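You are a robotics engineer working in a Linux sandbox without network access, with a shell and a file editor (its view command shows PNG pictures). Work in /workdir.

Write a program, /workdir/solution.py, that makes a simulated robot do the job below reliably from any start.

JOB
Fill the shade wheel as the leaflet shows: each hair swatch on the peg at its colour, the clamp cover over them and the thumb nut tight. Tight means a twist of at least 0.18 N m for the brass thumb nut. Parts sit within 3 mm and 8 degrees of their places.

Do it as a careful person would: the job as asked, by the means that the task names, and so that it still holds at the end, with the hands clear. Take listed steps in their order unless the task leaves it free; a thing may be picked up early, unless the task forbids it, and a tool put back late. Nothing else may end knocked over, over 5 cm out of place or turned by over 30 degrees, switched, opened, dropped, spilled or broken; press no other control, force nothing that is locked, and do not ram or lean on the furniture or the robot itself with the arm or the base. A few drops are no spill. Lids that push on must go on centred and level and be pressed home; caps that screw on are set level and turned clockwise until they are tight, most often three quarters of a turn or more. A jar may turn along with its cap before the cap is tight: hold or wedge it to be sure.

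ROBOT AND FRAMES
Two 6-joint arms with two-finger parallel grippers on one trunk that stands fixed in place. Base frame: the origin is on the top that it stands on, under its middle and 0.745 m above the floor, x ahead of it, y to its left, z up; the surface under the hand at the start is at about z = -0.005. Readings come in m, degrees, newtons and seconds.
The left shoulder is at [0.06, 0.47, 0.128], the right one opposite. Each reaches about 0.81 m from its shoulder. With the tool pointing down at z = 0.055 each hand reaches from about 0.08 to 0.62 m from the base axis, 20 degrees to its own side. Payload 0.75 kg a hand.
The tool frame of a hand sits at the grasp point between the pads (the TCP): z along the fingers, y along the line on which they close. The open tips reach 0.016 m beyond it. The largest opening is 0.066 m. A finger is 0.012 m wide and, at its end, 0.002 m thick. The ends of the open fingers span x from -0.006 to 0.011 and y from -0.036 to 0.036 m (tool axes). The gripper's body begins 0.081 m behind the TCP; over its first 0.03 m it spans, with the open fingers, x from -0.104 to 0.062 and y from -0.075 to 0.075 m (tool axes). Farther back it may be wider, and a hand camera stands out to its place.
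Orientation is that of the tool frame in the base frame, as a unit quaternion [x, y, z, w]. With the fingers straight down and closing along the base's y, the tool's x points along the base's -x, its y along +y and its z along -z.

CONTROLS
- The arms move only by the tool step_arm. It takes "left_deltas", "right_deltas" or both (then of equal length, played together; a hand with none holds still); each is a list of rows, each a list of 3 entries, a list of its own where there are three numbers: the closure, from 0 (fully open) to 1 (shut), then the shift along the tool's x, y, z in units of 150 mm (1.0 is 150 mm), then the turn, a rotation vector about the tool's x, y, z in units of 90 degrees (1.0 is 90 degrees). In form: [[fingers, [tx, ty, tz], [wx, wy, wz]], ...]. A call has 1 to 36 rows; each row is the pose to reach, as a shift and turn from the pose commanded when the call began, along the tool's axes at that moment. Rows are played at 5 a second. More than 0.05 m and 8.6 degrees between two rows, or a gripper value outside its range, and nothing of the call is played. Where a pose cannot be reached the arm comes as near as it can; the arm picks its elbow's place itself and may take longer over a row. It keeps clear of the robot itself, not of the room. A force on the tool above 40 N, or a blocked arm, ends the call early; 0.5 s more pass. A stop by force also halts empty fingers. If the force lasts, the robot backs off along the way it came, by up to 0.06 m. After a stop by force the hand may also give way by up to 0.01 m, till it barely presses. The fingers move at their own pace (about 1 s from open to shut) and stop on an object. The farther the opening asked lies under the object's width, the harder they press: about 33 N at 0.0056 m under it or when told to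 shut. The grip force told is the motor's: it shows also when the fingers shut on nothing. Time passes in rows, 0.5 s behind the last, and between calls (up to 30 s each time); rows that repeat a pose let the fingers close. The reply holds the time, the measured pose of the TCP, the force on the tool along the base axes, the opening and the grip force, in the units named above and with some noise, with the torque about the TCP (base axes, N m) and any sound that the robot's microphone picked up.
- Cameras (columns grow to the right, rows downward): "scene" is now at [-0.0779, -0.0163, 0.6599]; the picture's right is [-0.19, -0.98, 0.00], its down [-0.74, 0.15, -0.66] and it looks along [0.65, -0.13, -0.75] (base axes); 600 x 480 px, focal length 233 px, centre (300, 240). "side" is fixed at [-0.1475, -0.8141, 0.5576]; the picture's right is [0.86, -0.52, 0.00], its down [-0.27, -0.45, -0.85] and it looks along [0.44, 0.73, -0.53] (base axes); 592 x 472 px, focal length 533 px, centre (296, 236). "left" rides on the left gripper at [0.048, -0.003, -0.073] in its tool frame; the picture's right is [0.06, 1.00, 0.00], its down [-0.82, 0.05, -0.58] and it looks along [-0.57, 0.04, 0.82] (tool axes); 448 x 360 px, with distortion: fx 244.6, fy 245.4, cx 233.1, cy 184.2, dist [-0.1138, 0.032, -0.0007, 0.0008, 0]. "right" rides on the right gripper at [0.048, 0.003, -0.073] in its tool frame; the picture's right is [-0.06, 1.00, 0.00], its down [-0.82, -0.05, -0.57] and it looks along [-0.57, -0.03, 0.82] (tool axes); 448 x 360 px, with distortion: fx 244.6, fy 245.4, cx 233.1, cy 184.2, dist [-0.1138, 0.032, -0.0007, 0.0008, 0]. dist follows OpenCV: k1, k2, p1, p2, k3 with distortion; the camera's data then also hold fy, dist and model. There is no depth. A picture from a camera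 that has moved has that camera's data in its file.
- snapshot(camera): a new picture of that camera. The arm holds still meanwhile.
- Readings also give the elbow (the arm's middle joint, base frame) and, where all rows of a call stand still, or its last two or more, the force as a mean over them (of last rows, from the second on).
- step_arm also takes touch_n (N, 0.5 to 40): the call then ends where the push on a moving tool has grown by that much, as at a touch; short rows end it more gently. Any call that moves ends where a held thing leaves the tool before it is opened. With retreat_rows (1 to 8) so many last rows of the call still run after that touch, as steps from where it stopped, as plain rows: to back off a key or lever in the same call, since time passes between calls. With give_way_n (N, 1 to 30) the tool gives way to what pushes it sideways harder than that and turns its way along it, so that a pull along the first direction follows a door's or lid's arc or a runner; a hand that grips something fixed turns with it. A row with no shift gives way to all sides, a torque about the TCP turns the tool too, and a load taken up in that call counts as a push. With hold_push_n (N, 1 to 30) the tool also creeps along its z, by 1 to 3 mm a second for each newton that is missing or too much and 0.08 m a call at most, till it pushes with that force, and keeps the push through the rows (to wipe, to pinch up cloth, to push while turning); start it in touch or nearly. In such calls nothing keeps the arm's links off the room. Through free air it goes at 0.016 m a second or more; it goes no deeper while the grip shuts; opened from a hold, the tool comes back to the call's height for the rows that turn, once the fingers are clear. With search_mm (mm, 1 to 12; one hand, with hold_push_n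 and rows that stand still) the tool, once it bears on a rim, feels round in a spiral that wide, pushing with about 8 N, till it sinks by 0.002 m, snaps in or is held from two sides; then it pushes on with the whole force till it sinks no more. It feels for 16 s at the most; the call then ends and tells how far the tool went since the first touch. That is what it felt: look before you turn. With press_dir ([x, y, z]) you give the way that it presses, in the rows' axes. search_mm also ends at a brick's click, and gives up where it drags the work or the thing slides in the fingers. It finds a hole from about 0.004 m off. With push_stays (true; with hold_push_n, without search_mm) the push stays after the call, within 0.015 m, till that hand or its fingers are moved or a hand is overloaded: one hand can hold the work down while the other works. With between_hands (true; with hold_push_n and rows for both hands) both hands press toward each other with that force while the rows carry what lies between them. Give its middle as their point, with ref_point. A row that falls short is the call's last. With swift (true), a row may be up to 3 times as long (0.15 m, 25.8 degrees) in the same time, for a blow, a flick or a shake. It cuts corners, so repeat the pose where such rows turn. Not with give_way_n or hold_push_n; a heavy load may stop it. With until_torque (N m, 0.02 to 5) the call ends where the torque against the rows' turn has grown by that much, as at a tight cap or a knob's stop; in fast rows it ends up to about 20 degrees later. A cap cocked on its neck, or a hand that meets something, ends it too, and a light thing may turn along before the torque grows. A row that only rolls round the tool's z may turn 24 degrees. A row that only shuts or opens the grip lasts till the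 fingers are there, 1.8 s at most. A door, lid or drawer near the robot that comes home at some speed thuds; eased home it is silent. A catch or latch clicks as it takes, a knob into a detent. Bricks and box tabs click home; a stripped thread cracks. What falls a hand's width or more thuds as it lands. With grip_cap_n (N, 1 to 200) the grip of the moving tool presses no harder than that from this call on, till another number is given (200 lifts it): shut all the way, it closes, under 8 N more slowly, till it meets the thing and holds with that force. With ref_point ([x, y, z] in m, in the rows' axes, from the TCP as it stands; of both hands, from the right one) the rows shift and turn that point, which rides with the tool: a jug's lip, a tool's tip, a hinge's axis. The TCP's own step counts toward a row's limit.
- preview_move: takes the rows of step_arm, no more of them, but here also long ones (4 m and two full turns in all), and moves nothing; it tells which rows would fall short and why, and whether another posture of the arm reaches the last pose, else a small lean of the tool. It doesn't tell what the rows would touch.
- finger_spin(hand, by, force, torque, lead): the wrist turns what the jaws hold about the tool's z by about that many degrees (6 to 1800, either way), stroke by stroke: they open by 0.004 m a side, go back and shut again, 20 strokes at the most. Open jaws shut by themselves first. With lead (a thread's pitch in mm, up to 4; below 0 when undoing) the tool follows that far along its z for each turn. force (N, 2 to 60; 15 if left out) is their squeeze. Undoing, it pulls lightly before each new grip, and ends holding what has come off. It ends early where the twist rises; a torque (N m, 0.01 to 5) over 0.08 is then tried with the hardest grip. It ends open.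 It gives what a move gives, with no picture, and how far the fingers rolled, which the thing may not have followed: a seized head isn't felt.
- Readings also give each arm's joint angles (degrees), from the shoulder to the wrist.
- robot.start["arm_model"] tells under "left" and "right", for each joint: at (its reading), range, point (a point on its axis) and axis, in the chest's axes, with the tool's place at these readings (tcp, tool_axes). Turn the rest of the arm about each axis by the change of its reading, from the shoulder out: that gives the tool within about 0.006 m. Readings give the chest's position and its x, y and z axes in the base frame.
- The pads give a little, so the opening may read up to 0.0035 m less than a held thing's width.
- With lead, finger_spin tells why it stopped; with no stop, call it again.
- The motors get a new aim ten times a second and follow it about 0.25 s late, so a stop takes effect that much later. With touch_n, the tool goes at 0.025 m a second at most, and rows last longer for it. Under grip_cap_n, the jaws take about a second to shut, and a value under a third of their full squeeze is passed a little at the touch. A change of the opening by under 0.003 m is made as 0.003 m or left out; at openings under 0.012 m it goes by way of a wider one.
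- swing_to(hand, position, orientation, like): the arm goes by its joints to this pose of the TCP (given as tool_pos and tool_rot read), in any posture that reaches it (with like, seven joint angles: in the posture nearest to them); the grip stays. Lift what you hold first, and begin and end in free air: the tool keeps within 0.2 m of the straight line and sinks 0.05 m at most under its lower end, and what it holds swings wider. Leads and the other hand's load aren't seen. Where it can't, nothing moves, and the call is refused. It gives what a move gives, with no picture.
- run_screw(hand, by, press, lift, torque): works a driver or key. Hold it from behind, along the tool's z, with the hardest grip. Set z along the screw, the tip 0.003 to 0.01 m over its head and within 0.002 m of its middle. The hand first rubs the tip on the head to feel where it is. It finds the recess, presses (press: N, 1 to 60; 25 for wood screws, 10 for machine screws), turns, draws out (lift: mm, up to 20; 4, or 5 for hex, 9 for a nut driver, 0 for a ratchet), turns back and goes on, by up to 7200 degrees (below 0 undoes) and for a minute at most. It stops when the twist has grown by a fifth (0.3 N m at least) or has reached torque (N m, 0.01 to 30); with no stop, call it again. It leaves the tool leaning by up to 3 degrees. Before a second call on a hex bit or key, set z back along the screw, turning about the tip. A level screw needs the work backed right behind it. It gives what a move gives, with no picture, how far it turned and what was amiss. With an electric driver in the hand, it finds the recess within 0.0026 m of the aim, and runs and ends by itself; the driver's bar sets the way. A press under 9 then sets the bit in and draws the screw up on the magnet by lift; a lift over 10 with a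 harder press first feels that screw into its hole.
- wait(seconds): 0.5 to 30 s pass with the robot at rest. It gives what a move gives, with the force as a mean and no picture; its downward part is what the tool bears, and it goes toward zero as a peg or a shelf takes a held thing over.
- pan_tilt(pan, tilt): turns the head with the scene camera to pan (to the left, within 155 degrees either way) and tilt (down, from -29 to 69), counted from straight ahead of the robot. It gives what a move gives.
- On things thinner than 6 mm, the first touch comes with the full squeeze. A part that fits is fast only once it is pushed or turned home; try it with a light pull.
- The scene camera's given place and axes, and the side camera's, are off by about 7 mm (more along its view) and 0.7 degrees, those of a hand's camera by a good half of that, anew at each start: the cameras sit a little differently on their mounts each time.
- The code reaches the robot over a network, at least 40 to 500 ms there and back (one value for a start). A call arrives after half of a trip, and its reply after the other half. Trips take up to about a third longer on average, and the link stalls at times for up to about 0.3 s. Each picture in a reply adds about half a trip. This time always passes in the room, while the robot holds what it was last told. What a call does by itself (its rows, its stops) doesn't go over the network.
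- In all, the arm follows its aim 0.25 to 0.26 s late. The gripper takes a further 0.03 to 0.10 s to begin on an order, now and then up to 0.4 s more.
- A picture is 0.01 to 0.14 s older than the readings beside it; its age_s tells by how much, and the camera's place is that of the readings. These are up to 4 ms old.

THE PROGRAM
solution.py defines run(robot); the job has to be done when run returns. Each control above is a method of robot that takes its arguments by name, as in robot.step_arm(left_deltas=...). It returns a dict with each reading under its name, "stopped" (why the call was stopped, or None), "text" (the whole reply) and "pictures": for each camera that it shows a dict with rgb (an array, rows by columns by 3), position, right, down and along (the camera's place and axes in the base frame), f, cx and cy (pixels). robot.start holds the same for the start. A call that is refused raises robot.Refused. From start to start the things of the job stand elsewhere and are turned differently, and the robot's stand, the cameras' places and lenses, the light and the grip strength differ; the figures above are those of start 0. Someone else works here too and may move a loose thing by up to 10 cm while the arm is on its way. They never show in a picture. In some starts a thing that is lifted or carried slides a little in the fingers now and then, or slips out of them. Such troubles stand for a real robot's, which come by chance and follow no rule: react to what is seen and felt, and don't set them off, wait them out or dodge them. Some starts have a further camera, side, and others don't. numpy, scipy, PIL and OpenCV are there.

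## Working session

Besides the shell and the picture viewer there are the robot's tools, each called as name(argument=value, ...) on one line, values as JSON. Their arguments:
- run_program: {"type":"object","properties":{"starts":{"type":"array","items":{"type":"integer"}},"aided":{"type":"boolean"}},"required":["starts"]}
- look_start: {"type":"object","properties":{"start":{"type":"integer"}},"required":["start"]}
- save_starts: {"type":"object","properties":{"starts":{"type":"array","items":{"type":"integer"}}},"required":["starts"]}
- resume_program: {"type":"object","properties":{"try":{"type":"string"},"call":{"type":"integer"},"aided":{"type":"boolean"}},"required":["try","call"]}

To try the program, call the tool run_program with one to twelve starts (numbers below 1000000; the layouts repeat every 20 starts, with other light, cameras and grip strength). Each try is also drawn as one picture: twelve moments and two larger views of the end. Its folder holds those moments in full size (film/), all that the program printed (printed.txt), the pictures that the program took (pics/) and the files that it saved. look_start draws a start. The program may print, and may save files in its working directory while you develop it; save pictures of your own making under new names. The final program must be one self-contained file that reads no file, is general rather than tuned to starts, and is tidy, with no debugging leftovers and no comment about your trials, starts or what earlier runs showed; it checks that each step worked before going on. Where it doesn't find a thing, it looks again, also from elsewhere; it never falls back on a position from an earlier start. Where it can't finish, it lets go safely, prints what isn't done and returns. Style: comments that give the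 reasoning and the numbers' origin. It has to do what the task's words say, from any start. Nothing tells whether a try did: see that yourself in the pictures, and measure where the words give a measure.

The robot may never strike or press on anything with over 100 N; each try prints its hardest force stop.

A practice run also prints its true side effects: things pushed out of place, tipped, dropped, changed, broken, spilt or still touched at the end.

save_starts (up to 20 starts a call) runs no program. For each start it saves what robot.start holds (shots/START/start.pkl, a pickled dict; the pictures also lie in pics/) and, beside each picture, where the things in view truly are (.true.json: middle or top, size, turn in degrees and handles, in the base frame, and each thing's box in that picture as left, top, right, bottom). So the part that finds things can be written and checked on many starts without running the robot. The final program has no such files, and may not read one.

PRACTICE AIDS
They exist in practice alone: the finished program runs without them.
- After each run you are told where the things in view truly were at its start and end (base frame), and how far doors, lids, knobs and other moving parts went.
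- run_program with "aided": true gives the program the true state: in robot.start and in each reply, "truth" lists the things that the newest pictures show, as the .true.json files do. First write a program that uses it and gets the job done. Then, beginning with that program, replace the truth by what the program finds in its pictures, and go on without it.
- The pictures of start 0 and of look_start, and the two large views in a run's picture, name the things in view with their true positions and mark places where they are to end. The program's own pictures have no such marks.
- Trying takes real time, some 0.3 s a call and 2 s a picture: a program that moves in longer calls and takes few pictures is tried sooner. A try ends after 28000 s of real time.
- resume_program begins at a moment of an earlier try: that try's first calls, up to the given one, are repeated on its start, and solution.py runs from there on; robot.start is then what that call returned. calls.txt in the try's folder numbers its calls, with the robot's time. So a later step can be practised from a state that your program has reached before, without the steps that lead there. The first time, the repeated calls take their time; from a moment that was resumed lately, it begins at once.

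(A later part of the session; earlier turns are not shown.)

```bash
cd /workdir && cat src/d_find.py src/e_arm.py
```

```text
# ----------------------------------------------------------------------------------- finding

def plan_view(picture, height, cell):
    """The picture redrawn as a map of the table at that height: colours, validity, positions."""
    x, y = np.mgrid[20:620:cell, -700:700:cell]     # all that the arms can reach
    points = np.stack([x, y, np.full(x.shape, height)], -1)
    pixels = picture.pixels(points)
    seen = picture.shows(pixels) & (unit(points - picture.camera[:3, 3])[..., 2] < -0.5)
    left, top, width, length = cv2.boundingRect(seen.astype(np.uint8))
    part = np.s_[top:top + length + 1, left:left + width + 1]
    return sample(picture.rgb, pixels[part]), seen[part], points[part]


def spot_wheel(picture, height, filled=0):
    """The rough pose of the wheel with so many swatches on it, and how well its drawing matches."""
    cell, half = 3, 31
    colours, seen, points = plan_view(picture, height, cell)
    colours[~seen] = np.median(colours[seen], 0)
    colours = cv2.copyMakeBorder(cv2.blur(colours, (3, 3)), *[half] * 4, cv2.BORDER_REPLICATE)
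    bars = [(slot, 48, 88, 5, colour) for slot, colour in zip(SLOTS, COLOURS.values())]
    for slot, *_, colour in bars[:filled]:
        bars += [(slot, 44, 69, 6, COLOURS["white"]), (slot, 69, 124, 7, colour)]
    matches = []
    for yaw in np.arange(0, 360, 4) * DEG:
        drawing = np.full((cell * (2 * half + 1),) * 2 + (3,), WOOD, np.float32)
        for slot, inner, outer, side, colour in bars:
            bar = [(inner, -side, 0), (outer, -side, 0), (outer, side, 0), (inner, side, 0)]
            corners = moved(turn("z", yaw) @ slot, bar)[:, 1::-1] + len(drawing) // 2
            cv2.fillConvexPoly(drawing, corners.round().astype(np.int32), colour)
        drawing = cv2.blur(drawing, (7, 7))[1::cell, 1::cell]
        scores = cv2.matchTemplate(colours, drawing, cv2.TM_CCOEFF_NORMED) * seen
        best = np.unravel_index(scores.argmax(), scores.shape)
        matches.append((shift(*points[best]) @ turn("z", yaw), scores[best]))
    return max(matches, key=lambda match: match[1])


LEAFLET_LEAN = 28 * DEG     # an A3 sheet, 420 by 297, on a stand


def spot_leaflet(picture, table):
    """The leaflet's pose: origin in the middle of its foot, z up the sheet, x out of its back."""
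    paper = cv2.blur(picture.rgb.min(2), (3, 3))
    borders = []
    for inset in (8, -8):
        width, foot, top = 210 - inset, inset, 297 - inset
        borders.append([(0, y, z) for y in np.linspace(-190, 190, 12) for z in (foot, foot, top)]
                       + [(0, y, z) for z in np.linspace(20, 277, 6) for y in (-width, width)])
    places = np.mgrid[250:700:5, -400:400:10, 0:1].reshape(3, -1).T + table * Z
    matches = []
    for yaw in np.arange(-40, 41, 2) * DEG:
        sheet = turn("z", yaw) @ turn("y", LEAFLET_LEAN)
        inner, outer = sample(paper, picture.pixels(
            moved(sheet, borders)[:, None] + places[:, None]))
        scores = np.clip(inner - outer, -40, 40).mean(1)
        matches.append((shift(*places[scores.argmax()]) @ sheet, scores.max() / 40))
    return max(matches, key=lambda match: match[1])


def spot_outlines(picture, shape, middle, height, yaws):
    """Rough poses, best first, at which a shape seems to lie flat with its foot at that height."""
    cell, half = 1.5, 36
    colours, seen, points = plan_view(picture, height + middle[2], cell)
    # Squared gradients tell an edge's direction whichever side is brighter; all but faint ones
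    # count alike.
    field = np.sum((cv2.Sobel(colours, -1, 0, 1) + 1j * cv2.Sobel(colours, -1, 1, 0)) ** 2, 2)
    field = np.pad(field / (abs(field) + 100.0 ** 2) * seen, half)
    size = [cv2.getOptimalDFTSize(length) for length in field.shape]
    spectrum = np.fft.fft2(field, size)
    edges = shape.elements[shape.elements[:, 6] <= 0]
    outward = np.cross(edges[:, 3:6], Z)
    outline = (edges[:, :3] + edges[:, 7:8] * outward - middle) @ (1, 1j, 0) / cell
    scores = []
    for spin in np.exp(1j * yaws):
        across = [np.exp(-(np.arange(-half, half + 1) - axis[:, None]) ** 2 / 1.5)
                  for axis in ((outline * spin).real, (outline * spin).imag)]
        template = (across[0].T * (outward @ (1, 1j, 0) * spin) ** 2) @ across[1]
        match = np.fft.ifft2(spectrum * np.fft.fft2(template.astype(np.complex64), size).conj())
        scores.append(match.real[:len(seen), :seen.shape[1]] / (1.5 * np.pi * len(edges)))
    best, which = np.max(scores, 0), np.argmax(scores, 0)
    peaks = np.argwhere((best == cv2.dilate(best, np.ones((7, 7)))) & (best > 0.28))
    peaks = sorted(map(tuple, peaks), key=lambda peak: -best[peak])[:24]
    return [shift(*points[peak]) @ turn("z", yaws[which[peak]]) @ shift(*-middle) for peak in peaks]



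def spot_bare_table(picture, table, radius):
    """Points with nothing but wood within that radius. Most of the map is wood, so that is its median."""
    cell = 5
    colours, seen, points = plan_view(picture, table, cell)
    tone = np.log(cv2.blur(colours, (2, 2)) + 20)
    tone -= np.median(tone[seen], 0)
    light = tone.mean(2)
    bare = seen & (abs(light) < 0.45) & (norm(tone - light[..., None], axis=2) < 0.15)  # past the grain
    room = cell * cv2.distanceTransform(np.pad(bare, 1).astype(np.uint8), cv2.DIST_L2, 5)[1:-1, 1:-1]
    return points[::3, ::3][room[::3, ::3] > radius]

# ---------------------------------------------------------------------------------- the arms

class Setback(Exception):
    """A step didn't work; the part is looked for and tried again."""


class Stopped(Setback):
    """A move ended short of its aim."""


class WheelLost(Setback):
    """A picture that should show the wheel doesn't."""


DOWN = turn("y", np.pi)         # the tool pointing down
TIP = np.array([4.0, 0, 16])    # the middle between the fingertips' edges, in the tool frame
FULL_OPENING = 66.0
# Corners of the gripper in the tool frame: its body (bracket, camera, finger rail, motor), and
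# the half-open fingers, which widen from the tips up.
BODY = np.array([(x, side * y, z) for side in (1, -1) for x, y, z in (
    (-112, 25, -85), (-115, 25, -135), (-70, 25, -81), (62, 25, -75), (62, 0, -75), (30, 35, -48),
    (-25, 35, -48), (35, 76, -81), (-35, 76, -81), (35, 35, -220), (-35, 35, -220))], float)
JAWS = np.array([(x, side * y, z) for side in (1, -1) for back, front, y, z in (
    (-1, 9, 20, 16), (-10, 13, 29, -5), (-19, 17, 38, -26), (-26, 27, 44, -50)) for x in (back, front)])
# How far the task's description says the camera mounts may be off, and the joints.
MOUNT_SPREAD = np.array([3, 3, 3, 0.4 * DEG, 0.4 * DEG, 0.4 * DEG])
JOINT_SPREAD = 2 * DEG


def despite_friction(move):
    """Take a move up again after a stop by force with the arm almost straight: friction alone
    then reads as nearly the 40 N that stop it."""
    def repeated(arm, *arguments, **options):
        for _ in range(2):
            try:
                return move(arm, *arguments, **options)
            except Stopped as stop:
                note("STOP", stop, norm(arm.wrist(arm.told())))
                if "force" not in str(stop) or norm(arm.wrist(arm.told())) < 555:
                    raise
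        return move(arm, *arguments, **options)
    return repeated


class Arm:
    """One arm. It takes and gives true poses, and turns them into the robot's own reckoning."""
    CRANK, UPPER, FORE, HAND = 59.55, 300.0, 300.0, 199.75      # links, from the arm_model
    REAL_JOINTS = [0, 1, 3, 4, 5, 6]                            # the third reading is a dummy
    # Commanded minus read angle of each joint, identified from moves in free air. The rows: a fixed
    # part, per mm of the wrist's lever, and per sine of the hand's lean outward and sideways.
    SAG = DEG * np.array([(0, 0.28, -0.37, 0, 0, 0), (0, -0.0035, 0, 0, 0, 0),
                          (0, -0.17, -0.05, 0, -0.19, 0), (0, 0, 0, 0.48, 0, 0)])
    DEAD_BAND = DEG * np.array([(0.15, 0.3, 0.48, 0.12, 0.22, 0.2), (0, 0.00184, 0, 0, 0, 0)])

    def __init__(self, robot, hand):
        self.robot, self.hand, self.reading = robot, hand, robot.start
        model = robot.start["arm_model"][hand]
        self.shoulder = 1000 * np.add(model["point"][1], robot.start["chest position"])
        sense = np.sign(model["axis"][0][2])        # the left arm counts its rolls mirrored
        self.signs = np.array([sense, 1, 1, sense, 1, sense])
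        self.limits = np.array(model["range"])[self.REAL_JOINTS] * DEG
        self.told_mounts = [inv(self.told()) @ Picture(robot.start["pictures"][hand]).camera]
        self.mount = self.told_mounts[0]    # the camera's true pose in the tool frame
        self.offsets = np.zeros(6)          # true joint angles minus read ones
        self.aim = self.told()              # the pose last commanded
        self.closure = 0.0
        self.tint = np.ones(3)              # how its camera shows grey

    # Kinematics; both directions also take stacks.

    def forward(self, joints):
        waist, shoulder, elbow, forearm, wrist, roll = np.moveaxis(joints, -1, 0)
        return (shift(*self.shoulder) @ turn("z", waist) @ turn("y", shoulder)
                @ shift(self.CRANK, 0, self.UPPER) @ turn("y", elbow) @ shift(z=self.FORE)
                @ turn("z", forearm) @ turn("y", wrist) @ turn("z", roll) @ shift(z=self.HAND))

    def wrist(self, tool):
        """The wrist's centre, from the shoulder."""
        return tool[..., :3, 3] - self.HAND * tool[..., :3, 2] - self.shoulder

    def inverse(self, tool):
        """Joint angles with the elbow up; out of reach, the arm comes out straight."""
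        x, y, z = np.moveaxis(self.wrist(tool), -1, 0)
        upper, crank = np.hypot(self.CRANK, self.UPPER), np.arctan2(self.CRANK, self.UPPER)
        bend = np.arccos(np.clip((x * x + y * y + z * z - upper ** 2 - self.FORE ** 2)
                                 / (2 * upper * self.FORE), -1, 1))
        lean = (np.arctan2(np.hypot(x, y), z)
                - np.arctan2(self.FORE * np.sin(bend), upper + self.FORE * np.cos(bend)))
        waist = np.arctan2(y, x)
        rest = turn("y", -lean - bend) @ turn("z", -waist) @ tool
        return np.stack([waist, lean - crank, bend + crank,
                         np.arctan2(rest[..., 1, 2], rest[..., 0, 2]),
                         np.arccos(np.clip(rest[..., 2, 2], -1, 1)),
                         np.arctan2(rest[..., 2, 1], -rest[..., 2, 0])], -1)

    def told(self):
        matrix = shift(*1000 * np.array(self.reading[self.hand + "_tool_pos"]))
        matrix[:3, :3] = Rotation.from_quat(self.reading[self.hand + "_tool_rot"]).as_matrix()
        return matrix

    def joints(self):
        return self.inverse(self.told())

    def tool(self):
        return self.forward(self.joints() + self.offsets)

    def opening(self):
        return 1000 * self.reading[self.hand + "_opening"]

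    def holds(self, width):
        return abs(self.opening() - width + 1.5) < 2.5      # the pads give 1.5 mm

    def foot_gap(self, tools):
        """How far the gripper stays outside the zone that the robot keeps free round the arm's own
        base and turret. Their sizes were probed with preview_move."""
        points = np.vstack([BODY, JAWS]) @ np.swapaxes(tools[..., :3, :3], -1, -2) + tools[..., None, :3, 3]
        radius, height = norm((points - self.shoulder)[..., :2], axis=-1), points[..., 2]
        return np.minimum(np.maximum(radius - 118, height - 88),
                          np.maximum(radius - 55, height - 170)).min(-1)

    def strain(self, tools):
        """0 for easy poses, growing toward a straight arm, a joint's end or the arm's own base;
        inf if out of reach."""
        joints = self.inverse(tools) - self.offsets
        room = np.minimum(joints - self.limits[:, 0], self.limits[:, 1] - joints).min(-1) / DEG
        room = np.minimum(room, joints[..., 4] / DEG - 20)      # a straight wrist is singular
        reach = norm(self.wrist(tools), axis=-1)                # 606 with the arm straight
        gap = self.foot_gap(self.forward(joints))
        cost = np.sum(np.maximum([(reach - 520) / 32, (12 - room) / 8, (14 - gap) / 4], 0) ** 2, 0)
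        return np.where((room < 3) | (reach > 598) | (reach < 170) | (gap < 0), np.inf, cost)

    def raised(self, tool, height):
        """The pose lifted to at least that height, and drawn in as far as the reach demands."""
        tool = shift(z=max(height - tool[2, 3], 0)) @ tool
        wrist = self.wrist(tool)
        excess = norm(wrist[:2]) - np.sqrt(595 ** 2 - wrist[2] ** 2)
        return shift(*-max(excess, 0) * unit(wrist[:2])) @ tool

    # Commands.

    def command(self, joints, sides=0.0):
        """The pose to command for these joint readings (also stacked).

        A joint hangs below its command, and friction holds it until the command is ahead by a dead
        band. `sides` is the way each joint has to go, from -1 to 1; 0 leaves it at rest.
        """
        tool = self.forward(joints)
        lever = norm(self.wrist(tool)[..., :2], axis=-1, keepdims=True)
        lean = (turn("z", -joints[..., 0]) @ tool)[..., :2, 2]
        loads = np.concatenate([np.ones_like(lever), lever, lean], -1)
        return self.forward(joints + loads @ self.SAG + loads[..., :2] @ self.DEAD_BAND * sides)

    def order(self, aim, control, **arguments):
        """Make a call that should end at the commanded pose `aim`."""
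        try:
            self.reading = getattr(self.robot, control)(**arguments)
        except self.robot.Refused as refusal:
            self.aim = self.told() if self.aim is None else self.aim
            raise Setback(f"the {self.hand} arm refused: {refusal}") from None
        self.aim = aim
        if self.reading["stopped"]:
            self.aim = None
            raise Stopped(self.reading["stopped"])

    def play(self, aims, **options):
        """Go through these commanded poses, one per row."""
        if self.aim is None:    # rows count from the commanded pose, which a stop leaves unknown
            self.swing(self.joints() + self.offsets)
        steps = [vector_of(inv(self.aim) @ aim) for aim in aims]
        steps[:1] = np.linspace(0, steps[0], int(norm(steps[0][:3]) / 48) + 2)[1:]    # 50 mm a row at most
        rows = [[self.closure, (step[:3] / 150).tolist(), (step[3:] / (90 * DEG)).tolist()]
                for step in steps]
        self.order(aims[-1], "step_arm", **{self.hand + "_deltas": rows}, **options)

    @despite_friction
    def swing(self, joints):
        """Go to these true joint angles, along a straight line in joint space."""
        aim, like = self.command(joints - self.offsets), np.zeros(7)
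        like[self.REAL_JOINTS] = (joints - self.offsets) * self.signs / DEG
        self.order(aim, "swing_to", hand=self.hand, position=(aim[:3, 3] / 1000).tolist(),
                   orientation=Rotation.from_matrix(aim[:3, :3]).as_quat().tolist(), like=like.tolist())

    @despite_friction
    def slide(self, goal, pace=15.0):
        """Move the tool straight to a pose, by `pace` a row."""
        start = self.tool()
        step = vector_of(inv(start) @ goal)
        count = int(max(norm(step[:3]) / pace, norm(step[3:]) / (4 * DEG))) + 1
        path = self.inverse(np.array([start @ pose(part) for part in np.linspace(0, step, count + 1)]))
        sides = np.clip(np.diff(path, axis=0) / (0.08 * DEG), -1, 1)
        self.play(self.command(path[1:] - self.offsets, sides))

    @despite_friction
    def grip(self, opening, **options):
        """Let the joints rest, then set the fingers; a row that only does this waits for them."""
        self.play([self.command(self.joints())])
        self.closure = 1 - opening / FULL_OPENING
        self.play([self.aim], **options)

    def roll(self, angle, **options):
        """Turn the last joint alone, clockwise as seen from above; a row may take 24 degrees."""
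        angles = np.linspace(0, angle, int(abs(angle) / (22 * DEG)) + 2)[1:]
        self.play(self.aim @ turn("z", angles), **options)

    def twist(self):
        """The torque, in N m, that resists a clockwise roll of the upright tool."""
        return self.reading[self.hand + "_ft_torque"][2]

    # Its camera.

    def told_mount(self):
        """The mount that the robot assumes; a median, as the readings are rounded."""
        return pose(np.median([vector_of(mount) for mount in self.told_mounts], 0))

    def look(self):
        picture = Picture(self.robot.snapshot(camera=self.hand)["pictures"][self.hand])
        if len(self.told_mounts) < 40:
            self.told_mounts.append(inv(self.told()) @ picture.camera)
        picture.joints = self.inverse(picture.camera @ inv(self.told_mount()))
        picture.camera = self.forward(picture.joints + self.offsets) @ self.mount
        picture.tint = self.tint
        for corners in finger_outlines(self.opening()):
            corners = np.vstack([corners[0] * (1, 4, 1), corners, corners[-1] * (2, 1, 1.4),
                                 corners[-1] * (1, 12, 1)])
            outline = np.linspace(corners[:-1], corners[1:], 6, axis=1).reshape(-1, 3)
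            picture.hide(picture.project(moved(inv(self.mount), outline)))
        return picture
```

```bash
cd /workdir && cat src/f_cell.py src/g_parts.py
```

```text
# ------------------------------------------------------------------ the work place, calibrated

TRAVEL_HEIGHT = 145.0   # of the tool above the table: a held part passes 40 mm over the stud


class Cell:
    """Both arms, the wheel and the leaflet: where they are, and how to get about among them."""

    def __init__(self, robot):
        self.robot = robot
        self.arms = [Arm(robot, hand) for hand in ("left", "right")]
        self.wheel = self.leaflet = None
        self.head_error = np.eye(4)     # the shift that puts the head camera's view right

    @property
    def table(self):
        return self.wheel[2, 3] - DISC_HEIGHT

    def clearance(self, tools):
        """The least distance of the gripper's body from the things around, for stacked poses."""
        body = BODY @ np.swapaxes(tools[..., :3, :3], -1, -2) + tools[..., None, :3, 3]
        x, y, z = np.moveaxis(moved(inv(self.wheel), body), -1, 0)
        behind, across, up = np.moveaxis(moved(inv(self.leaflet), body), -1, 0)
        return np.min([
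            z + DISC_HEIGHT - 22,                                   # parts on their boards
            np.maximum(np.hypot(x, y) - 125, z - 8),                # swatches on the wheel
            np.maximum(np.hypot(x, y) - 20, z - STUD_HEIGHT),
            np.max([-behind, abs(across) - 220, up - 297], 0),
            norm(body[..., :2], axis=-1) - 45], 0).min(-1)          # the trunk

    def cost(self, arm, tools, margin=12.0):
        """How awkward poses are for that arm; inf where it can't or mustn't go."""
        gap = self.clearance(tools) - margin
        return arm.strain(tools) + np.where(gap < 0, np.inf, (np.maximum(15 - gap, 0) / 10) ** 2)

    def rise(self, arm):
        """Go up to the height for travel, straight up at first to clear pins and neighbours."""
        tool = arm.tool()
        if tool[2, 3] < self.table + TRAVEL_HEIGHT - 15:
            top = arm.raised(tool, self.table + TRAVEL_HEIGHT)
            if norm((top - tool)[:2, 3]) > 1:
                arm.slide(arm.raised(tool, tool[2, 3] + 20))
            arm.slide(top)

    def travel(self, arm, goal):
        """Swing to a pose in free air, by way of a higher and nearer one if that keeps clearer."""
        other = self.arms[arm is self.arms[0]]
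        self.park(other)
        self.cross(arm, goal)

    def cross(self, arm, goal):
        self.rise(arm)
        start, end = arm.inverse(arm.tool()), arm.inverse(goal)
        middle, routes = arm.forward((start + end) / 2), [[end]]
        for back, up in ((0, 40), (40, 40), (60, 90), (100, 120)):
            via = arm.raised(shift(-back) @ middle, middle[2, 3] + up)
            if np.isfinite(arm.strain(via)):
                routes.append([arm.inverse(via), end])

        def gap(route):
            path = arm.forward(np.linspace([start] + route[:-1], route, 20))
            return min(self.clearance(path).min(), path[..., 2, 3].min() - self.table - 100)
        enough = min(30, gap([start]) - 3, self.clearance(goal) - 3)
        for joints in max(routes, key=lambda route: min(gap(route), enough)):
            arm.swing(joints)

    @staticmethod
    def parking(arm):
        """Straight ahead of its shoulder, where the other arm never comes."""
        return shift(280, arm.shoulder[1], 220) @ DOWN

    def park(self, arm):
        if norm(arm.tool()[:3, 3] - self.parking(arm)[:3, 3]) > 70:
            self.cross(arm, self.parking(arm))

    def viewpoints(self, arm, point, distance, slants):
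        """Tool poses that show a point in the picture's upper half, clear of the fingers."""
        sight = turn("y", 17 * DEG) @ shift(*-arm.mount[:3, 3])
        return np.array([
            shift(*point) @ turn("z", side) @ turn("y", slant * DEG) @ shift(z=distance)
            @ turn("z", roll - side) @ DOWN @ sight
            for slant in slants for side in np.arange(0, 360, 45 if slant else 360) * DEG
            for roll in np.arange(0, 360, 20) * DEG])

    def look_at(self, arm, point, distance, margin=20.0, square=False):
        """Take a picture of a point, from as straight above and as near at hand as may be."""
        tools = self.viewpoints(arm, point, distance, (0, 15, 30, 45))
        slant = np.arccos(unit((tools @ arm.mount)[:, :3, 3] - point)[:, 2])
        way = norm(arm.inverse(tools) - arm.inverse(arm.tool()), axis=1)
        if square:
            way = 4 * abs(heading(tools @ DOWN))
        costs = self.cost(arm, tools, margin) + (slant / (25 * DEG)) ** 2 + 0.5 * way
        costs[tools[:, 2, 3] < self.table + TRAVEL_HEIGHT - 15] = np.inf
        if not np.isfinite(costs.min()):
            raise Setback(f"the {arm.hand} hand can't look there")
        self.rise(arm)
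        if 0 < arm.closure < 1:     # empty fingers go out of the view
            arm.grip(FULL_OPENING)
        self.travel(arm, tools[costs.argmin()])
        return arm.look()

    def overview(self):
        picture = Picture(self.robot.snapshot(camera="scene")["pictures"]["scene"])
        picture.camera = self.head_error @ picture.camera
        return picture

    def find_fixtures(self):
        """Find the wheel and the leaflet roughly with the head camera, the arms out of its view."""
        for direction in (None, (0, 55), (-20, 50), (20, 50)):
            if direction:
                self.robot.pan_tilt(pan=direction[0], tilt=direction[1])
            picture = self.overview()
            self.wheel, wheel_match = spot_wheel(picture, DISC_HEIGHT - 5)
            self.leaflet, leaflet_match = spot_leaflet(picture, -5)
            note("fixtures", vector_of(self.wheel), wheel_match, self.leaflet[:3, 3], leaflet_match)
            if wheel_match > 0.45 and leaflet_match > 0.5:
                return
        raise Setback("the wheel and its leaflet weren't found")

    def sight_wheel(self, picture):
        """Fit the empty wheel in a picture whose camera may still be some degrees off."""
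        guess = spot_wheel(picture, self.wheel[2, 3])[0]
        eye, fits = picture.camera[:3, 3], []
        for depth in (0, -12, 12, -24, 24):
            fit = Fit(wheel_shape(), [picture], shift(*depth * unit(guess[:3, 3] - eye)) @ guess,
                      (3, 3, 5, 3 * DEG, 3 * DEG, 2 * DEG))
            fits.append(Fit(fit.shape, [picture], fit.pose, (2, 2, 3, 2 * DEG, 2 * DEG, DEG)))
            if fits[-1].support > 0.8:
                break
        return max(fits, key=lambda fit: fit.count)

    def calibrate(self):
        """Calibrate both arms on the wheel, and begin anew if it was moved in the meantime."""
        for arm in self.arms:
            arm.swing(arm.inverse(shift(z=40) @ self.parking(arm)))
        self.find_fixtures()
        for _ in range(4):
            sights, before = [], self.wheel
            worked = all(self.calibrate_arm(arm, sights) for arm in self.arms)
            measured = self.wheel
            for arm in self.arms:
                self.park(arm)
            self.find_fixtures()
            if worked and norm((self.wheel - before)[:3, 3]) < 7:   # two of the head camera's pixels
                self.head_error = shift(*(measured - self.wheel)[:3, 3])
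                self.wheel, self.leaflet = measured, self.head_error @ self.leaflet
                return
            for arm in self.arms:
                arm.offsets, arm.mount = np.zeros(6), arm.told_mount()
        raise Setback("the arms couldn't be calibrated on the wheel")

    def calibrate_arm(self, arm, sights):
        """Look at the wheel from six very different postures; tells whether all sights agree."""
        picture, used, greys = self.look_at(arm, self.wheel[:3, 3], 250, margin=45), [], []
        for _ in range(12):
            used.append(picture.joints)
            fit = self.sight_wheel(picture)
            note("sight", arm.hand, fit.support, fit.count, vector_of(inv(self.wheel) @ fit.pose) / U)
            show("cal", picture, fit)
            if fit.support > 0.65 and fit.count > 120:
                sights.append(Sight(arm, picture, fit))
                greys.append(sights[-1].grey / sights[-1].grey.mean())
                if self.adjust(sights) > (3 if len(greys) == 6 else 6):     # it settles as sights are added
                    break
            if len(greys) == 6:
                arm.tint = np.median(greys, 0)
                return True
            tools = self.viewpoints(arm, self.wheel[:3, 3], 215, (0, 20, 35))
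            tools = tools[tools[:, 2, 3] > self.table + TRAVEL_HEIGHT]
            costs = self.cost(arm, tools, 35)
            if not np.isfinite(costs).any():
                break
            tools = tools[costs < costs.min() + 3.5]
            # The roll has three times the other joints' range here, so it counts a third.
            apart = (arm.inverse(tools)[:, None] - used) / (1, 1, 1, 1, 1, 3)
            self.travel(arm, tools[norm(apart, axis=2).min(1).argmax()])
            picture = arm.look()
        return False

    def adjust(self, sights):
        """Solve for the wheel's pose, the joint offsets and the mounts; gives the misfit in sigmas."""
        told = {arm: arm.told_mount() for arm in self.arms}

        def misses(unknowns):
            self.wheel = shift(*unknowns[:3]) @ turn("z", unknowns[3])
            rows = []
            for arm, (offsets, error) in zip(self.arms, unknowns[4:].reshape(2, 2, 6)):
                arm.offsets, arm.mount = offsets.copy(), told[arm] @ pose(error)
                rows += [offsets / JOINT_SPREAD, error / MOUNT_SPREAD]
            return np.concatenate(rows + [sight.misses(self.wheel) for sight in sights])

        first = [self.wheel[:3, 3], [heading(self.wheel)]]
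        for arm in self.arms:
            first += [arm.offsets, vector_of(inv(told[arm]) @ arm.mount)]
        best = least_squares(misses, np.concatenate(first), x_scale="jac", loss="soft_l1",
                             f_scale=3, ftol=1e-4, max_nfev=15).x
        note('misfit', np.sqrt(np.mean(misses(best) ** 2)))
        return np.sqrt(np.mean(misses(best) ** 2))


class Sight:
    """What one calibration picture tells: the wheel and the fingers as its camera saw them."""
    FLOOR = np.array([0.2, 0.2, 0.2, 0.07 * DEG, 0.07 * DEG, 0.07 * DEG])   # the arm model's own error

    def __init__(self, arm, picture, wheel):
        self.arm, self.joints = arm, picture.joints
        self.wheel = inv(picture.camera) @ wheel.pose
        stripe = moved(wheel.pose @ SLOTS[list(COLOURS).index("grey")], np.outer(range(60, 85, 3), X))
        self.grey = np.median(sample(picture.rgb, picture.pixels(stripe)), 0) + 1
        picture.hidden[:] = 0
        fingers = Fit(fingers_shape(FULL_OPENING), [picture], np.eye(4), MOUNT_SPREAD, arm.mount)
        self.fingers = inv(arm.mount) @ fingers.pose
        self.wheel_weight = self.weight(wheel.information, self.FLOOR)
        # All pictures of an arm share the error of the fingers' outline, so each counts less.
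        self.finger_weight = self.weight(fingers.information, 3 * self.FLOOR) * (fingers.support > 0.7)

    @staticmethod
    def weight(information, floor):
        covariance = inv(information + 1e-6 * np.eye(6)) + np.diag(floor ** 2)
        return inv(np.linalg.cholesky(covariance))

    def misses(self, wheel):
        camera = self.arm.forward(self.joints + self.arm.offsets) @ self.arm.mount
        return np.r_[self.wheel_weight @ vector_of(inv(wheel) @ camera @ self.wheel),
                     self.finger_weight @ vector_of(self.arm.mount @ self.fingers)]


# --------------------------------------------------------------------------------- the parts

def grasp_at(x, z, lean, backward=False):
    """The tool's pose on a part, the fingertips' lowest corner at height z.

    The camera is on the side of -x, unless `backward`. Leaning about the line on which the fingers
    close moves the wrist by up to 10 cm, which is what brings far slots within reach.
    """
    return (shift(x, 0, z + 5 * abs(np.sin(lean * DEG))) @ turn("z", np.pi * backward)
            @ turn("y", lean * DEG) @ DOWN @ shift(*-TIP))


class Part:
    """A part to be fitted. The kinds below give, in the part's frame:

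    middle   the middle of its top outline        width    its size between the fingers
    grasps   the ways to hold it                  dislike  a cost for each of them
    turns    the turns that leave it the same     entry    how far above its seat it meets the pin
    """
    turns = turn("z", np.arange(0, 360, 15) * DEG)
    search_yaws = np.zeros(1)
    fit_for_seat = True     # which grasps also serve to set it onto the wheel
    # When held: how much it usually shifts between two pictures, and about which point; and by how
    # much its edges seem displaced so close to the camera.
    creep, pivot, glare = spread_in_fingers(0.8, 1.6), shift(), 0.0

    def __init__(self, name, seat):
        self.name, self.seat = name, seat   # the seat is in the wheel's frame
        self.seated = False

    def width_in(self, _grasp):
        return self.width

    def shun(self, grasp):
        """Make a grasp that failed, and those within about 12 degrees of it, less welcome."""
        apart = norm((self.grasps - grasp) * (1, 1, 1, 0.02), axis=(1, 2))
        self.dislike = self.dislike + 2 * (apart < 0.3)

    @staticmethod
    def colours_at(picture, place, points):
        """The picture's colours at points of the part, darkest first; black if none shows."""
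        pixels = picture.pixels(moved(place, points))
        colours = sample(picture.rgb, pixels)[picture.shows(pixels)] / picture.tint
        return colours[np.argsort(colours.sum(1))] if len(colours) > 3 else np.ones((4, 3))


class Swatch(Part):
    shape, middle, width, entry = swatch_shape(), np.array([40.0, 0, 6]), 12.0, PEG_HEIGHT
    seated_shape = shape
    turns = np.eye(4)[None]
    search_yaws = np.arange(0, 360, 4) * DEG
    hair_points = [(x, y * min(x, 65) / 34, 7) for x in range(42, 82, 4) for y in range(-4, 5)]
    # Held by the tab's outer end, the fingers stay 3 mm clear of the wheel's guide blocks. The
    # camera sees the hole best from its own side and nearly upright.
    # Where the tab lies too near an arm's base, the swatch is first moved out by its hair, with the
    # camera looking back along it.
    WAYS = ([(28.5, lean, backward) for lean in range(-20, 31, 5) for backward in (False, True)]
            + [(69, lean, True) for lean in range(-35, 1, 5)])
    grasps = np.array([grasp_at(x, 1.3, *way) for x, *way in WAYS])
    dislike = np.array([((lean - 5) / 18) ** 2 + 5 * backward for _, lean, backward in WAYS])
    fit_for_seat = np.array([x < 33 for x, *_ in WAYS])
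    creep, pivot, glare = spread_in_fingers(0.45, 4), shift(28.5), 0.2      # white blooms by 0.5 px

    def __init__(self, index, colour):
        super().__init__(colour + " swatch", SLOTS[index] @ shift(PEG_CIRCLE))
        self.colour = np.array(COLOURS[colour])

    def width_in(self, grasp):
        return self.width if moved(grasp, TIP)[0] < 45 else 19.5

    def mismatch(self, picture, place):
        """The squared misfit of the hair's colour, at the best mix of shade and gloss.

        Its darker flanks are used, as its back glares. The white tab gauges the light.
        """
        hair = self.colours_at(picture, place, self.hair_points)
        tab = np.median(self.colours_at(picture, place, [(x, 0, 8) for x in range(6, 31, 2)]))
        hair = hair[len(hair) // 7:len(hair) * 4 // 9].mean(0) * 255 / max(tab, 1)
        shade, gloss = np.mgrid[-4:3:0.2, -1:4:0.2].reshape(2, -1, 1)     # in usual spreads
        model = 0.87 * np.exp(0.22 * shade) * (self.colour + 20 * (1 + gloss))
        misses = np.hstack([(model - hair) / (0.035 * hair.max() + 1), shade, gloss])
        return np.sum(misses ** 2, 1).min() if tab > 120 else np.inf


class Edgewise(Swatch):
    """A swatch that has fallen and come to stand on its long edge."""
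    shape, width = edgewise_shape(), 8.0
    hair_points = [(x, y, 13) for x in range(42, 82, 4) for y in range(-2, 3)]
    grasps = np.array([grasp_at(28.5, 5, lean) for lean in range(-20, 31, 5)])
    dislike = np.linspace(-1.4, 1.4, len(grasps)) ** 2
    # It falls over from 14 degrees on. Set down at twice that, it needs room for the lower finger.
    TOPPLING = shift(z=5) @ turn("x", 28 * DEG)


class Cover(Part):
    shape, middle, width, entry = cover_shape(), np.array([0, 0, 3.0]), 31.0, STUD_HEIGHT - COVER_SEAT
    seated_shape = seated_cover_shape()
    LEANS = np.arange(0, 31, 5)
    grasps = np.array([grasp_at(-0.5 - 4 * np.tan(lean * DEG), 6, lean) for lean in LEANS])
    dislike = ((LEANS - 15) / 15) ** 2

    def mismatch(self, picture, place):
        colour = np.median(self.colours_at(picture, place, circle(32, 3, 24)), 0)
        return 0 if colour.max() < 215 and np.ptp(colour) < 40 else np.inf      # it is grey


class Nut(Part):
    shape, middle, width, entry = nut_shape(), np.array([0, 0, 12.0]), 32.0, STUD_HEIGHT - NUT_START
    seated_shape = shape
    LEANS = np.arange(0, 21, 5)
    grasps = np.array([grasp_at(-0.5 - 6 * np.tan(lean * DEG), 3, lean) for lean in LEANS])
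    dislike = (LEANS / 12) ** 2

    def __init__(self, name, seat):
        super().__init__(name, seat)
        self.free = (NUT_START - NUT_SEAT) / PITCH * 360 * DEG      # left to turn until it bears
        self.twists = [0.0, 0.0]                                    # as read after each step, N m

    def tight(self):
        """0.18 N m are asked for; up to 0.06 are the joint's friction, and readings scatter by 0.03.

        The stand begins to turn along at about 0.4. Should it do so sooner, a long mean decides.
        """
        return min(self.twists[-2:]) >= 0.3 or sum(self.twists[-12:]) / 12 >= 0.27

    def mismatch(self, picture, place):
        """Brass shows on the top or, when that glares, on the knurled side."""
        points = np.vstack([circle(10, 16, 12), circle(15, 8, 24)])
        red, _, blue = self.colours_at(picture, place, points).T
        return 0 if np.mean(red > 1.9 * blue + 10) > 0.15 else np.inf
```

```bash
cd /workdir && sed -n 1,330p src/h_job.py
```

```text
# ----------------------------------------------------------------------------------- the job

MISMATCH_LIMIT = 30.0   # a swatch scores up to about 15 for its own colour
ROLL_END = 163 * DEG    # the wrist rolls 175 degrees either way
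# The tool on the stud's axis, its fingertips 4.5 mm above the cover: that suits the nut all the way.
NUT_HOLD = shift(z=NUT_SEAT + 4.5 + TIP[2]) @ DOWN
# Views that cover the table within reach. Past the fingers a picture shows a strip about 165 mm
# deep, so they are close enough together for a swatch (94 mm) to show whole in one of them.
SWEEP = np.array([(x, side * y) for x, y in (
    (300, 320), (400, 260), (250, 320), (200, 200), (350, 380), (450, 380), (300, 130), (200, 440),
    (500, 150), (130, 100)) for side in (-1, 1)])


class Sighting:
    """Something that lies about, how ill it matches each part, and how well it was seen."""

    def __init__(self, kind, place, mismatches, quality=np.inf):
        self.kind, self.place, self.mismatches, self.quality = kind, place, mismatches, quality


class Load:
    """A part in the fingers: its pose in the tool frame, and where it was taken from."""

    def __init__(self, arm, part, held, origin):
        self.arm, self.part, self.held, self.origin = arm, part, held, origin
        self.width = part.width_in(inv(held))

    def gripped(self):
        return self.arm.holds(self.width)

    def place(self):
        return self.arm.tool() @ self.held

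    def look(self):
        """Take a picture and measure in it how the part sits in the fingers."""
        picture, part, shape = self.arm.look(), self.part, Shape()
        shape.include(part.shape, inv(part.pivot), part.glare)
        still, slid = (Fit(shape, [picture], self.held @ part.pivot, leeway, self.arm.mount)
                       for leeway in (part.creep, spread_in_fingers(4, 8)))
        fit = slid if slid.count > still.count + 3 else still   # a few edges agree by chance
        note("held", vector_of(inv(self.held @ part.pivot) @ fit.pose) / U, fit.support, still.count, slid.count, self.arm.opening())
        show("held", picture, fit)
        if fit.support < 0.5 or not self.gripped():
            raise Setback("it isn't in the fingers as it should be")
        self.held = fit.pose @ inv(part.pivot)
        return picture


class Job(Cell):
    def __init__(self, robot):
        super().__init__(robot)
        self.parts = [Swatch(*entry) for entry in enumerate(COLOURS)]
        self.parts += [Cover("clamp cover", shift(z=COVER_SEAT)), Nut("thumb nut", shift(z=NUT_START))]
        self.standing = [Edgewise(*entry) for entry in enumerate(COLOURS)] + self.parts[12:]
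        self.sightings = []
        self.lost_at = None     # where the part in work was last known to be
        self.sweep = 0          # counts the views of the sweep over the table
        self.load = None

    def loose_parts(self):
        return [part for part in self.parts if not part.seated]

    def nearest_arm(self):
        return min(self.arms, key=lambda arm: norm((arm.tool() - self.wheel)[:3, 3]))

    # Looking.

    def see_wheel(self, picture, part=None, place=None):
        """The wheel's pose as this picture shows it behind a part, with this posture's own error."""
        shape, hidden = wheel_shape(), picture.hidden.copy()
        for other in self.parts:
            if other.seated and other is not part:
                shape.include(other.shape, other.seat, play=0.3)    # each has play on its pin
        for solid in part.shape.solids if part else []:
            picture.hide(picture.hull(moved(inv(picture.camera) @ place, solid)))
        close = spread(1.5, 1, 0.2, 0.7)
        fits = [Fit(shape, [picture], self.wheel, close)]
        if fits[0].support < 0.7:       # it may have been pushed, or moved by someone
            filled = sum(other.seated for other in self.parts[:12])
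            for guess in (self.wheel, spot_wheel(picture, self.wheel[2, 3], filled)[0]):
                guess = Fit(shape, [picture], guess, spread(4, 1, 0.2, 3)).pose
                fits.append(Fit(shape, [picture], levelled(guess), close))
        fit = max(fits, key=lambda fit: fit.count)
        note("wheel", vector_of(inv(self.wheel) @ fit.pose) / U, [round(f.support, 2) for f in fits], fit.count)
        show("wheel", picture, fit)
        picture.hidden = hidden
        if fit.support < 0.6 or fit.count < 40:
            raise WheelLost("the wheel isn't where it was")
        self.wheel = shift(*fit.pose[:2, 3], self.wheel[2, 3]) @ turn("z", heading(fit.pose))
        return fit.pose

    def find_wheel(self, arm):
        for distance in (280, 330, 240):
            with suppress(WheelLost):
                return self.see_wheel(self.look_at(arm, self.wheel[:3, 3], distance))
        raise Setback("the wheel wasn't found again")

    def spot_parts(self, picture, anywhere):
        """Note the loose parts that the picture shows. They lie flat, 0 to 13 mm above the table,
        unless one has fallen: that may lie `anywhere`, aslant, on edge or on the wheel."""
        picture.hide(picture.hull(moved(inv(picture.camera) @ self.leaflet, [
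            (0, y, z) for y in np.linspace(-220, 220, 9) for z in (10, 150, 300)])))
        disc = picture.hull(moved(inv(picture.camera) @ self.wheel, circle(95, 0, 24)))
        kinds = [Swatch, Cover, Nut] + [Edgewise] * anywhere
        for kind, on_wheel in itertools.product(kinds, {False, anywhere}):
            if all(part.seated for part in self.parts if issubclass(kind, type(part))):
                continue
            height = self.table + (DISC_HEIGHT + 5 if on_wheel else 8)
            for guess in spot_outlines(picture, kind.shape, kind.middle, height, kind.search_yaws):
                middle = picture.pixels(moved(guess, kind.middle))
                if (cv2.pointPolygonTest(disc, middle, False) > 0) != on_wheel:
                    continue
                flat = fit = Fit(kind.shape, [picture], guess, spread(2, 5, 0.5, 2))
                if anywhere and 0.45 < flat.support <= 0.7:
                    fit = Fit(kind.shape, [picture], guess, spread(3, 6, 6, 3))
                if fit.support > 0.7 and fit.count >= 22:
                    self.record(picture, kind, fit.pose, flat.count * flat.support)

    def record(self, picture, kind, place, edges):
        def same(other):
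            """Do they lie on one line of sight? Depth is what a picture tells least well."""
            own, others = (moved(at, kind.middle) - picture.camera[:3, 3] for at in (place, other))
            return norm(np.cross(unit(own), others)) < 10

        mismatches = np.array([part.mismatch(picture, place) if isinstance(part, kind) else np.inf
                               for part in (self.standing if kind is Edgewise else self.parts)])
        quality = edges / norm(place[:3, 3] - picture.camera[:3, 3])
        likely = [part for part, miss in zip(self.parts, mismatches) if miss < mismatches.min() + 3]
        if (mismatches.min() < MISMATCH_LIMIT
                and not any(part.seated and same(self.wheel @ part.seat) for part in likely)
                and not any(same(old.place) and old.quality > quality for old in self.sightings)):
            note("sighting", kind.__name__, vector_of(place) / U, [(self.parts[i].name[:6], round(float(mismatches[i]), 1)) for i in np.argsort(mismatches)[:2]], quality)
            self.sightings = [old for old in self.sightings if not same(old.place)]
            self.sightings.append(Sighting(kind, place, mismatches, quality))

    def identify(self, part, sure=True):
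        """The part's sighting, if any. All are matched to the loose parts at once, because grey,
        white and black differ only by lightness; to be `sure`, such rivals must have been seen too."""
        loose = [index for index, other in enumerate(self.parts) if not other.seated]
        costs = np.reshape([sighting.mismatches[loose] for sighting in self.sightings], (-1, len(loose)))
        rows = {column: row for row, column in zip(*linear_sum_assignment(np.minimum(costs, MISMATCH_LIMIT)))
                if costs[row, column] < MISMATCH_LIMIT}
        own = loose.index(self.parts.index(part))
        if own not in rows:
            return None
        rivals = np.flatnonzero(costs[rows[own]] < costs[rows[own], own] + 6)
        return self.sightings[rows[own]] if not sure or set(rivals) <= set(rows) else None

    def find(self, part):
        """Look where the part was lost, then sweep the table, until it is seen."""
        clues = [] if self.lost_at is None else [self.lost_at[:2] + (x, 0) for x in (0, 90, -90)]
        for view in range(len(clues) + len(SWEEP)):
            if self.identify(part):
                break
            if view < len(clues):
                point = np.r_[clues[view], self.table]
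            else:
                rounds, index = divmod(self.sweep, len(SWEEP))      # each round from a little aside
                point = np.r_[SWEEP[index] + (0, 25, -25)[rounds % 3], self.table]
                self.sweep += 1
            arm = min(self.arms, key=lambda arm: norm(point - arm.shoulder))
            with suppress(Setback):
                picture = self.look_at(arm, point, 310, square=True)
                self.spot_parts(picture, anywhere=bool(clues) or view > 3)
        sighting = self.identify(part, sure=False)
        if not sighting:
            raise Setback("it wasn't found")
        return sighting

    def lies_seated(self, picture, part):
        """Does the picture show the part on its pin, well within the task's 3 mm and 8 degrees?"""
        goal = self.see_wheel(picture, part, self.wheel @ part.seat) @ part.seat
        fit = Fit(part.seated_shape, [picture], goal, spread(0.5, 3, 2, 2))
        off = inv(goal) @ fit.pose
        show("seated", picture, fit)
        note("SEATED", part.name, vector_of(off) / U, fit.support, fit.count)
        hole, middle = moved(off, [(0, 0, 0), part.middle * X])
        return (fit.support > 0.55 and norm(hole[:2]) < 2 and hole[2] < 5 and abs(middle[2]) < 3
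                and norm(vector_of(off)[3:]) < 6.5 * DEG)

    def confirm(self, parts):
        """Look, from elsewhere if need be, whether these parts are seated, and note it."""
        arm, doubtful = self.nearest_arm(), list(parts)
        for distance in (None, 170, 210, 250):
            with suppress(Setback):
                middle = moved(self.wheel @ doubtful[0].seat, doubtful[0].middle)
                picture = self.look_at(arm, middle, distance) if distance else arm.look()
                doubtful = [part for part in doubtful if not self.lies_seated(picture, part)]
            if not doubtful:
                break
        for part in parts:
            part.seated = part not in doubtful

    # Planning.

    def grasp_costs(self, arm, part, places, grasps):
        """The cost of grasps at places, for each of the part's like turns (last axis)."""
        tools = places[..., None, :, :] @ part.turns @ grasps[..., None, :, :]
        above = shift(z=part.entry + 12) @ tools
        return np.maximum(self.cost(arm, tools, 8), self.cost(arm, above))

    def hold_costs(self, part, place):
        """The cost of holding the part at a place, for each arm and grasp."""
        costs = [self.grasp_costs(arm, part, place, part.grasps).min(1) for arm in self.arms]
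        return costs + part.dislike / 2

    def best_hold(self, part, costs):
        if not np.isfinite(costs).any():
            raise Setback("it or its seat is out of reach")
        which, grasp = np.unravel_index(costs.argmin(), costs.shape)
        note("  grasp", self.arms[which].hand, part.WAYS[grasp] if type(part) is Swatch else grasp)
        return self.arms[which], part.grasps[grasp]

    def plan(self, part, place, detour):
        """The arm and grasp for taking the part, and a place on the table if it has to be taken
        anew from there. `detour` is how much easier that must be to be worth it."""
        taking = self.hold_costs(part, place)
        putting = np.where(part.fit_for_seat, self.hold_costs(part, self.wheel @ part.seat), np.inf)
        note("plan", part.name, (taking + putting).min(), taking.min(), putting.min())
        if (taking + putting).min() <= taking.min() + putting.min() + detour:
            return *self.best_hold(part, taking + putting), None
        holds = [self.best_hold(part, costs) for costs in (taking, putting)]
        return *holds[0], self.meeting_place(part, holds)

    def meeting_place(self, part, holds):
        """A pose on the bare table that suits both of the given arms and grasps."""
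        for arm in self.arms:
            self.park(arm)
        points = spot_bare_table(self.overview(), self.table, 65)   # half a swatch and 18 mm
        points = points[norm(points[:, :2] - self.wheel[:2, 3], axis=1) > 180]
        places = np.reshape([shift(*point) @ turn("z", yaw) @ shift(-part.middle[0]) for point in points
                             for yaw in part.search_yaws[::6]], (-1, 4, 4))
        # Near the trunk and in the middle, the arms are as they were when calibrated.
        costs = norm(places[:, :2, 3] - (200, 0), axis=1) / 200
        for arm, grasp in holds:
            costs += self.grasp_costs(arm, part, places, grasp).min(1)
        if not np.isfinite(costs).any():
            raise Setback("there is no room to hand it over")
        note("meeting", vector_of(places[costs.argmin()]) / U, costs.min(), len(points))
        return places[costs.argmin()]

    def best_turn(self, arm, part, place, grasp):
        way = norm(arm.inverse(place @ part.turns @ grasp) - arm.inverse(arm.tool()), axis=1)
        return part.turns[np.argmin(self.grasp_costs(arm, part, place, grasp) + 0.2 * way)]

    # Handling.

    def hover(self, arm, goal, height):
        """Come down to that height over a pose, the last 30 mm or more in a straight line."""
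        self.travel(arm, arm.raised(shift(z=height + 30) @ goal, self.table + TRAVEL_HEIGHT))
        arm.slide(arm.raised(goal, goal[2, 3] + height))

    @staticmethod
    def approach(arm, point, target, tolerance, tries):
        """Bring a point of the tool over a target and down to it; gives what is still missing.

        The tool isn't turned, as small turns are followed in jerks.
        """
        miss = target - moved(arm.tool(), point)
        for _ in range(tries):
            arm.slide(shift(*miss) @ arm.tool(), pace=6)
            miss = target - moved(arm.tool(), point)
            note("   at", target[2], miss, np.array(arm.reading[arm.hand + "_contact_force"]), norm(arm.wrist(arm.told())))
            if norm(miss[:2]) < tolerance and miss[2] > -1.2:
                break
        return miss

    @staticmethod
    def relocate(part, pictures, place):
        """Measure a sighted part from close by; two pictures also tell its height well."""
        flat = Fit(part.shape, pictures, levelled(place), spread(3, 6, 0.3, 2))
        aslant = Fit(part.shape, pictures, place, spread(3, 6, 6, 2))
        fit = aslant if aslant.count > 1.08 * flat.count + 2 else flat
        note("relocate", vector_of(inv(place) @ fit.pose) / U, fit.support, flat.count, aslant.count, part.mismatch(pictures[-1], fit.pose), fit.pose[2, 3])
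        show("part", pictures[-1], fit)
        if fit.support < 0.6 or (isinstance(part, Swatch)
                                 and part.mismatch(pictures[-1], fit.pose) > MISMATCH_LIMIT):
            raise Setback("it isn't where it was")
        return fit.pose

    def take(self, arm, part, sighting, grasp):
        self.sightings.remove(sighting)
        self.lost_at = moved(sighting.place, part.middle)
        place = sighting.place @ self.best_turn(arm, part, sighting.place, grasp)
        arm.closure = 1 - (part.width_in(grasp) + 20) / FULL_OPENING
        self.hover(arm, place @ grasp, 50)
        pictures = [arm.look()]
        if isinstance(part, Nut):   # only its hole is sharp, so its height is triangulated
            aside = -np.copysign(80 * DEG, arm.joints()[5])
            arm.roll(aside)
            pictures.append(arm.look())
            arm.roll(-aside)
        place = self.relocate(part, pictures, place)
        arm.slide(shift(z=16) @ place @ grasp)
        place = self.relocate(part, pictures + [arm.look()], place)
        miss = self.approach(arm, TIP, moved(place @ grasp, TIP), 1.3, 3)
        if miss[2] < -3:
            raise Stopped("the fingers didn't get down beside it")
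        arm.grip(0)
        held = inv(arm.tool()) @ place
        held[1, 3] = 0      # the fingers centre it
        load = Load(arm, part, held, place)
        load.look()
        self.load = load
        self.rise(arm)

    def release(self):
        load, self.load = self.load, None
        self.lost_at = moved(load.place(), load.part.middle)
        load.arm.grip(load.width + 14)
        load.arm.slide(load.arm.raised(load.arm.tool(), load.arm.tool()[2, 3] + 45))

    def lay(self, place):
        """Set the held part down on something flat."""
        load, arm, part = self.load, self.load.arm, self.load.part
        place = place @ self.best_turn(arm, part, place, inv(load.held))
        self.hover(arm, place @ inv(load.held), 14)
        with suppress(Setback):
            load.look()
        self.approach(arm, moved(load.held, part.middle), moved(place, part.middle) - 0.5 * Z, 4, 1)
        self.release()
        if part in self.parts:
            mismatches = np.where(np.equal(self.parts, part), 0, np.inf)
            self.sightings.append(Sighting(type(part), place, mismatches))

    def topple(self, swatch, sighting):
        """Take a swatch that stands on edge and set it down aslant, so that it falls flat."""
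        arm, grasp = self.best_hold(swatch, self.hold_costs(swatch, sighting.place))
        place = self.meeting_place(swatch, [(arm, swatch.TOPPLING @ grasp)])
```

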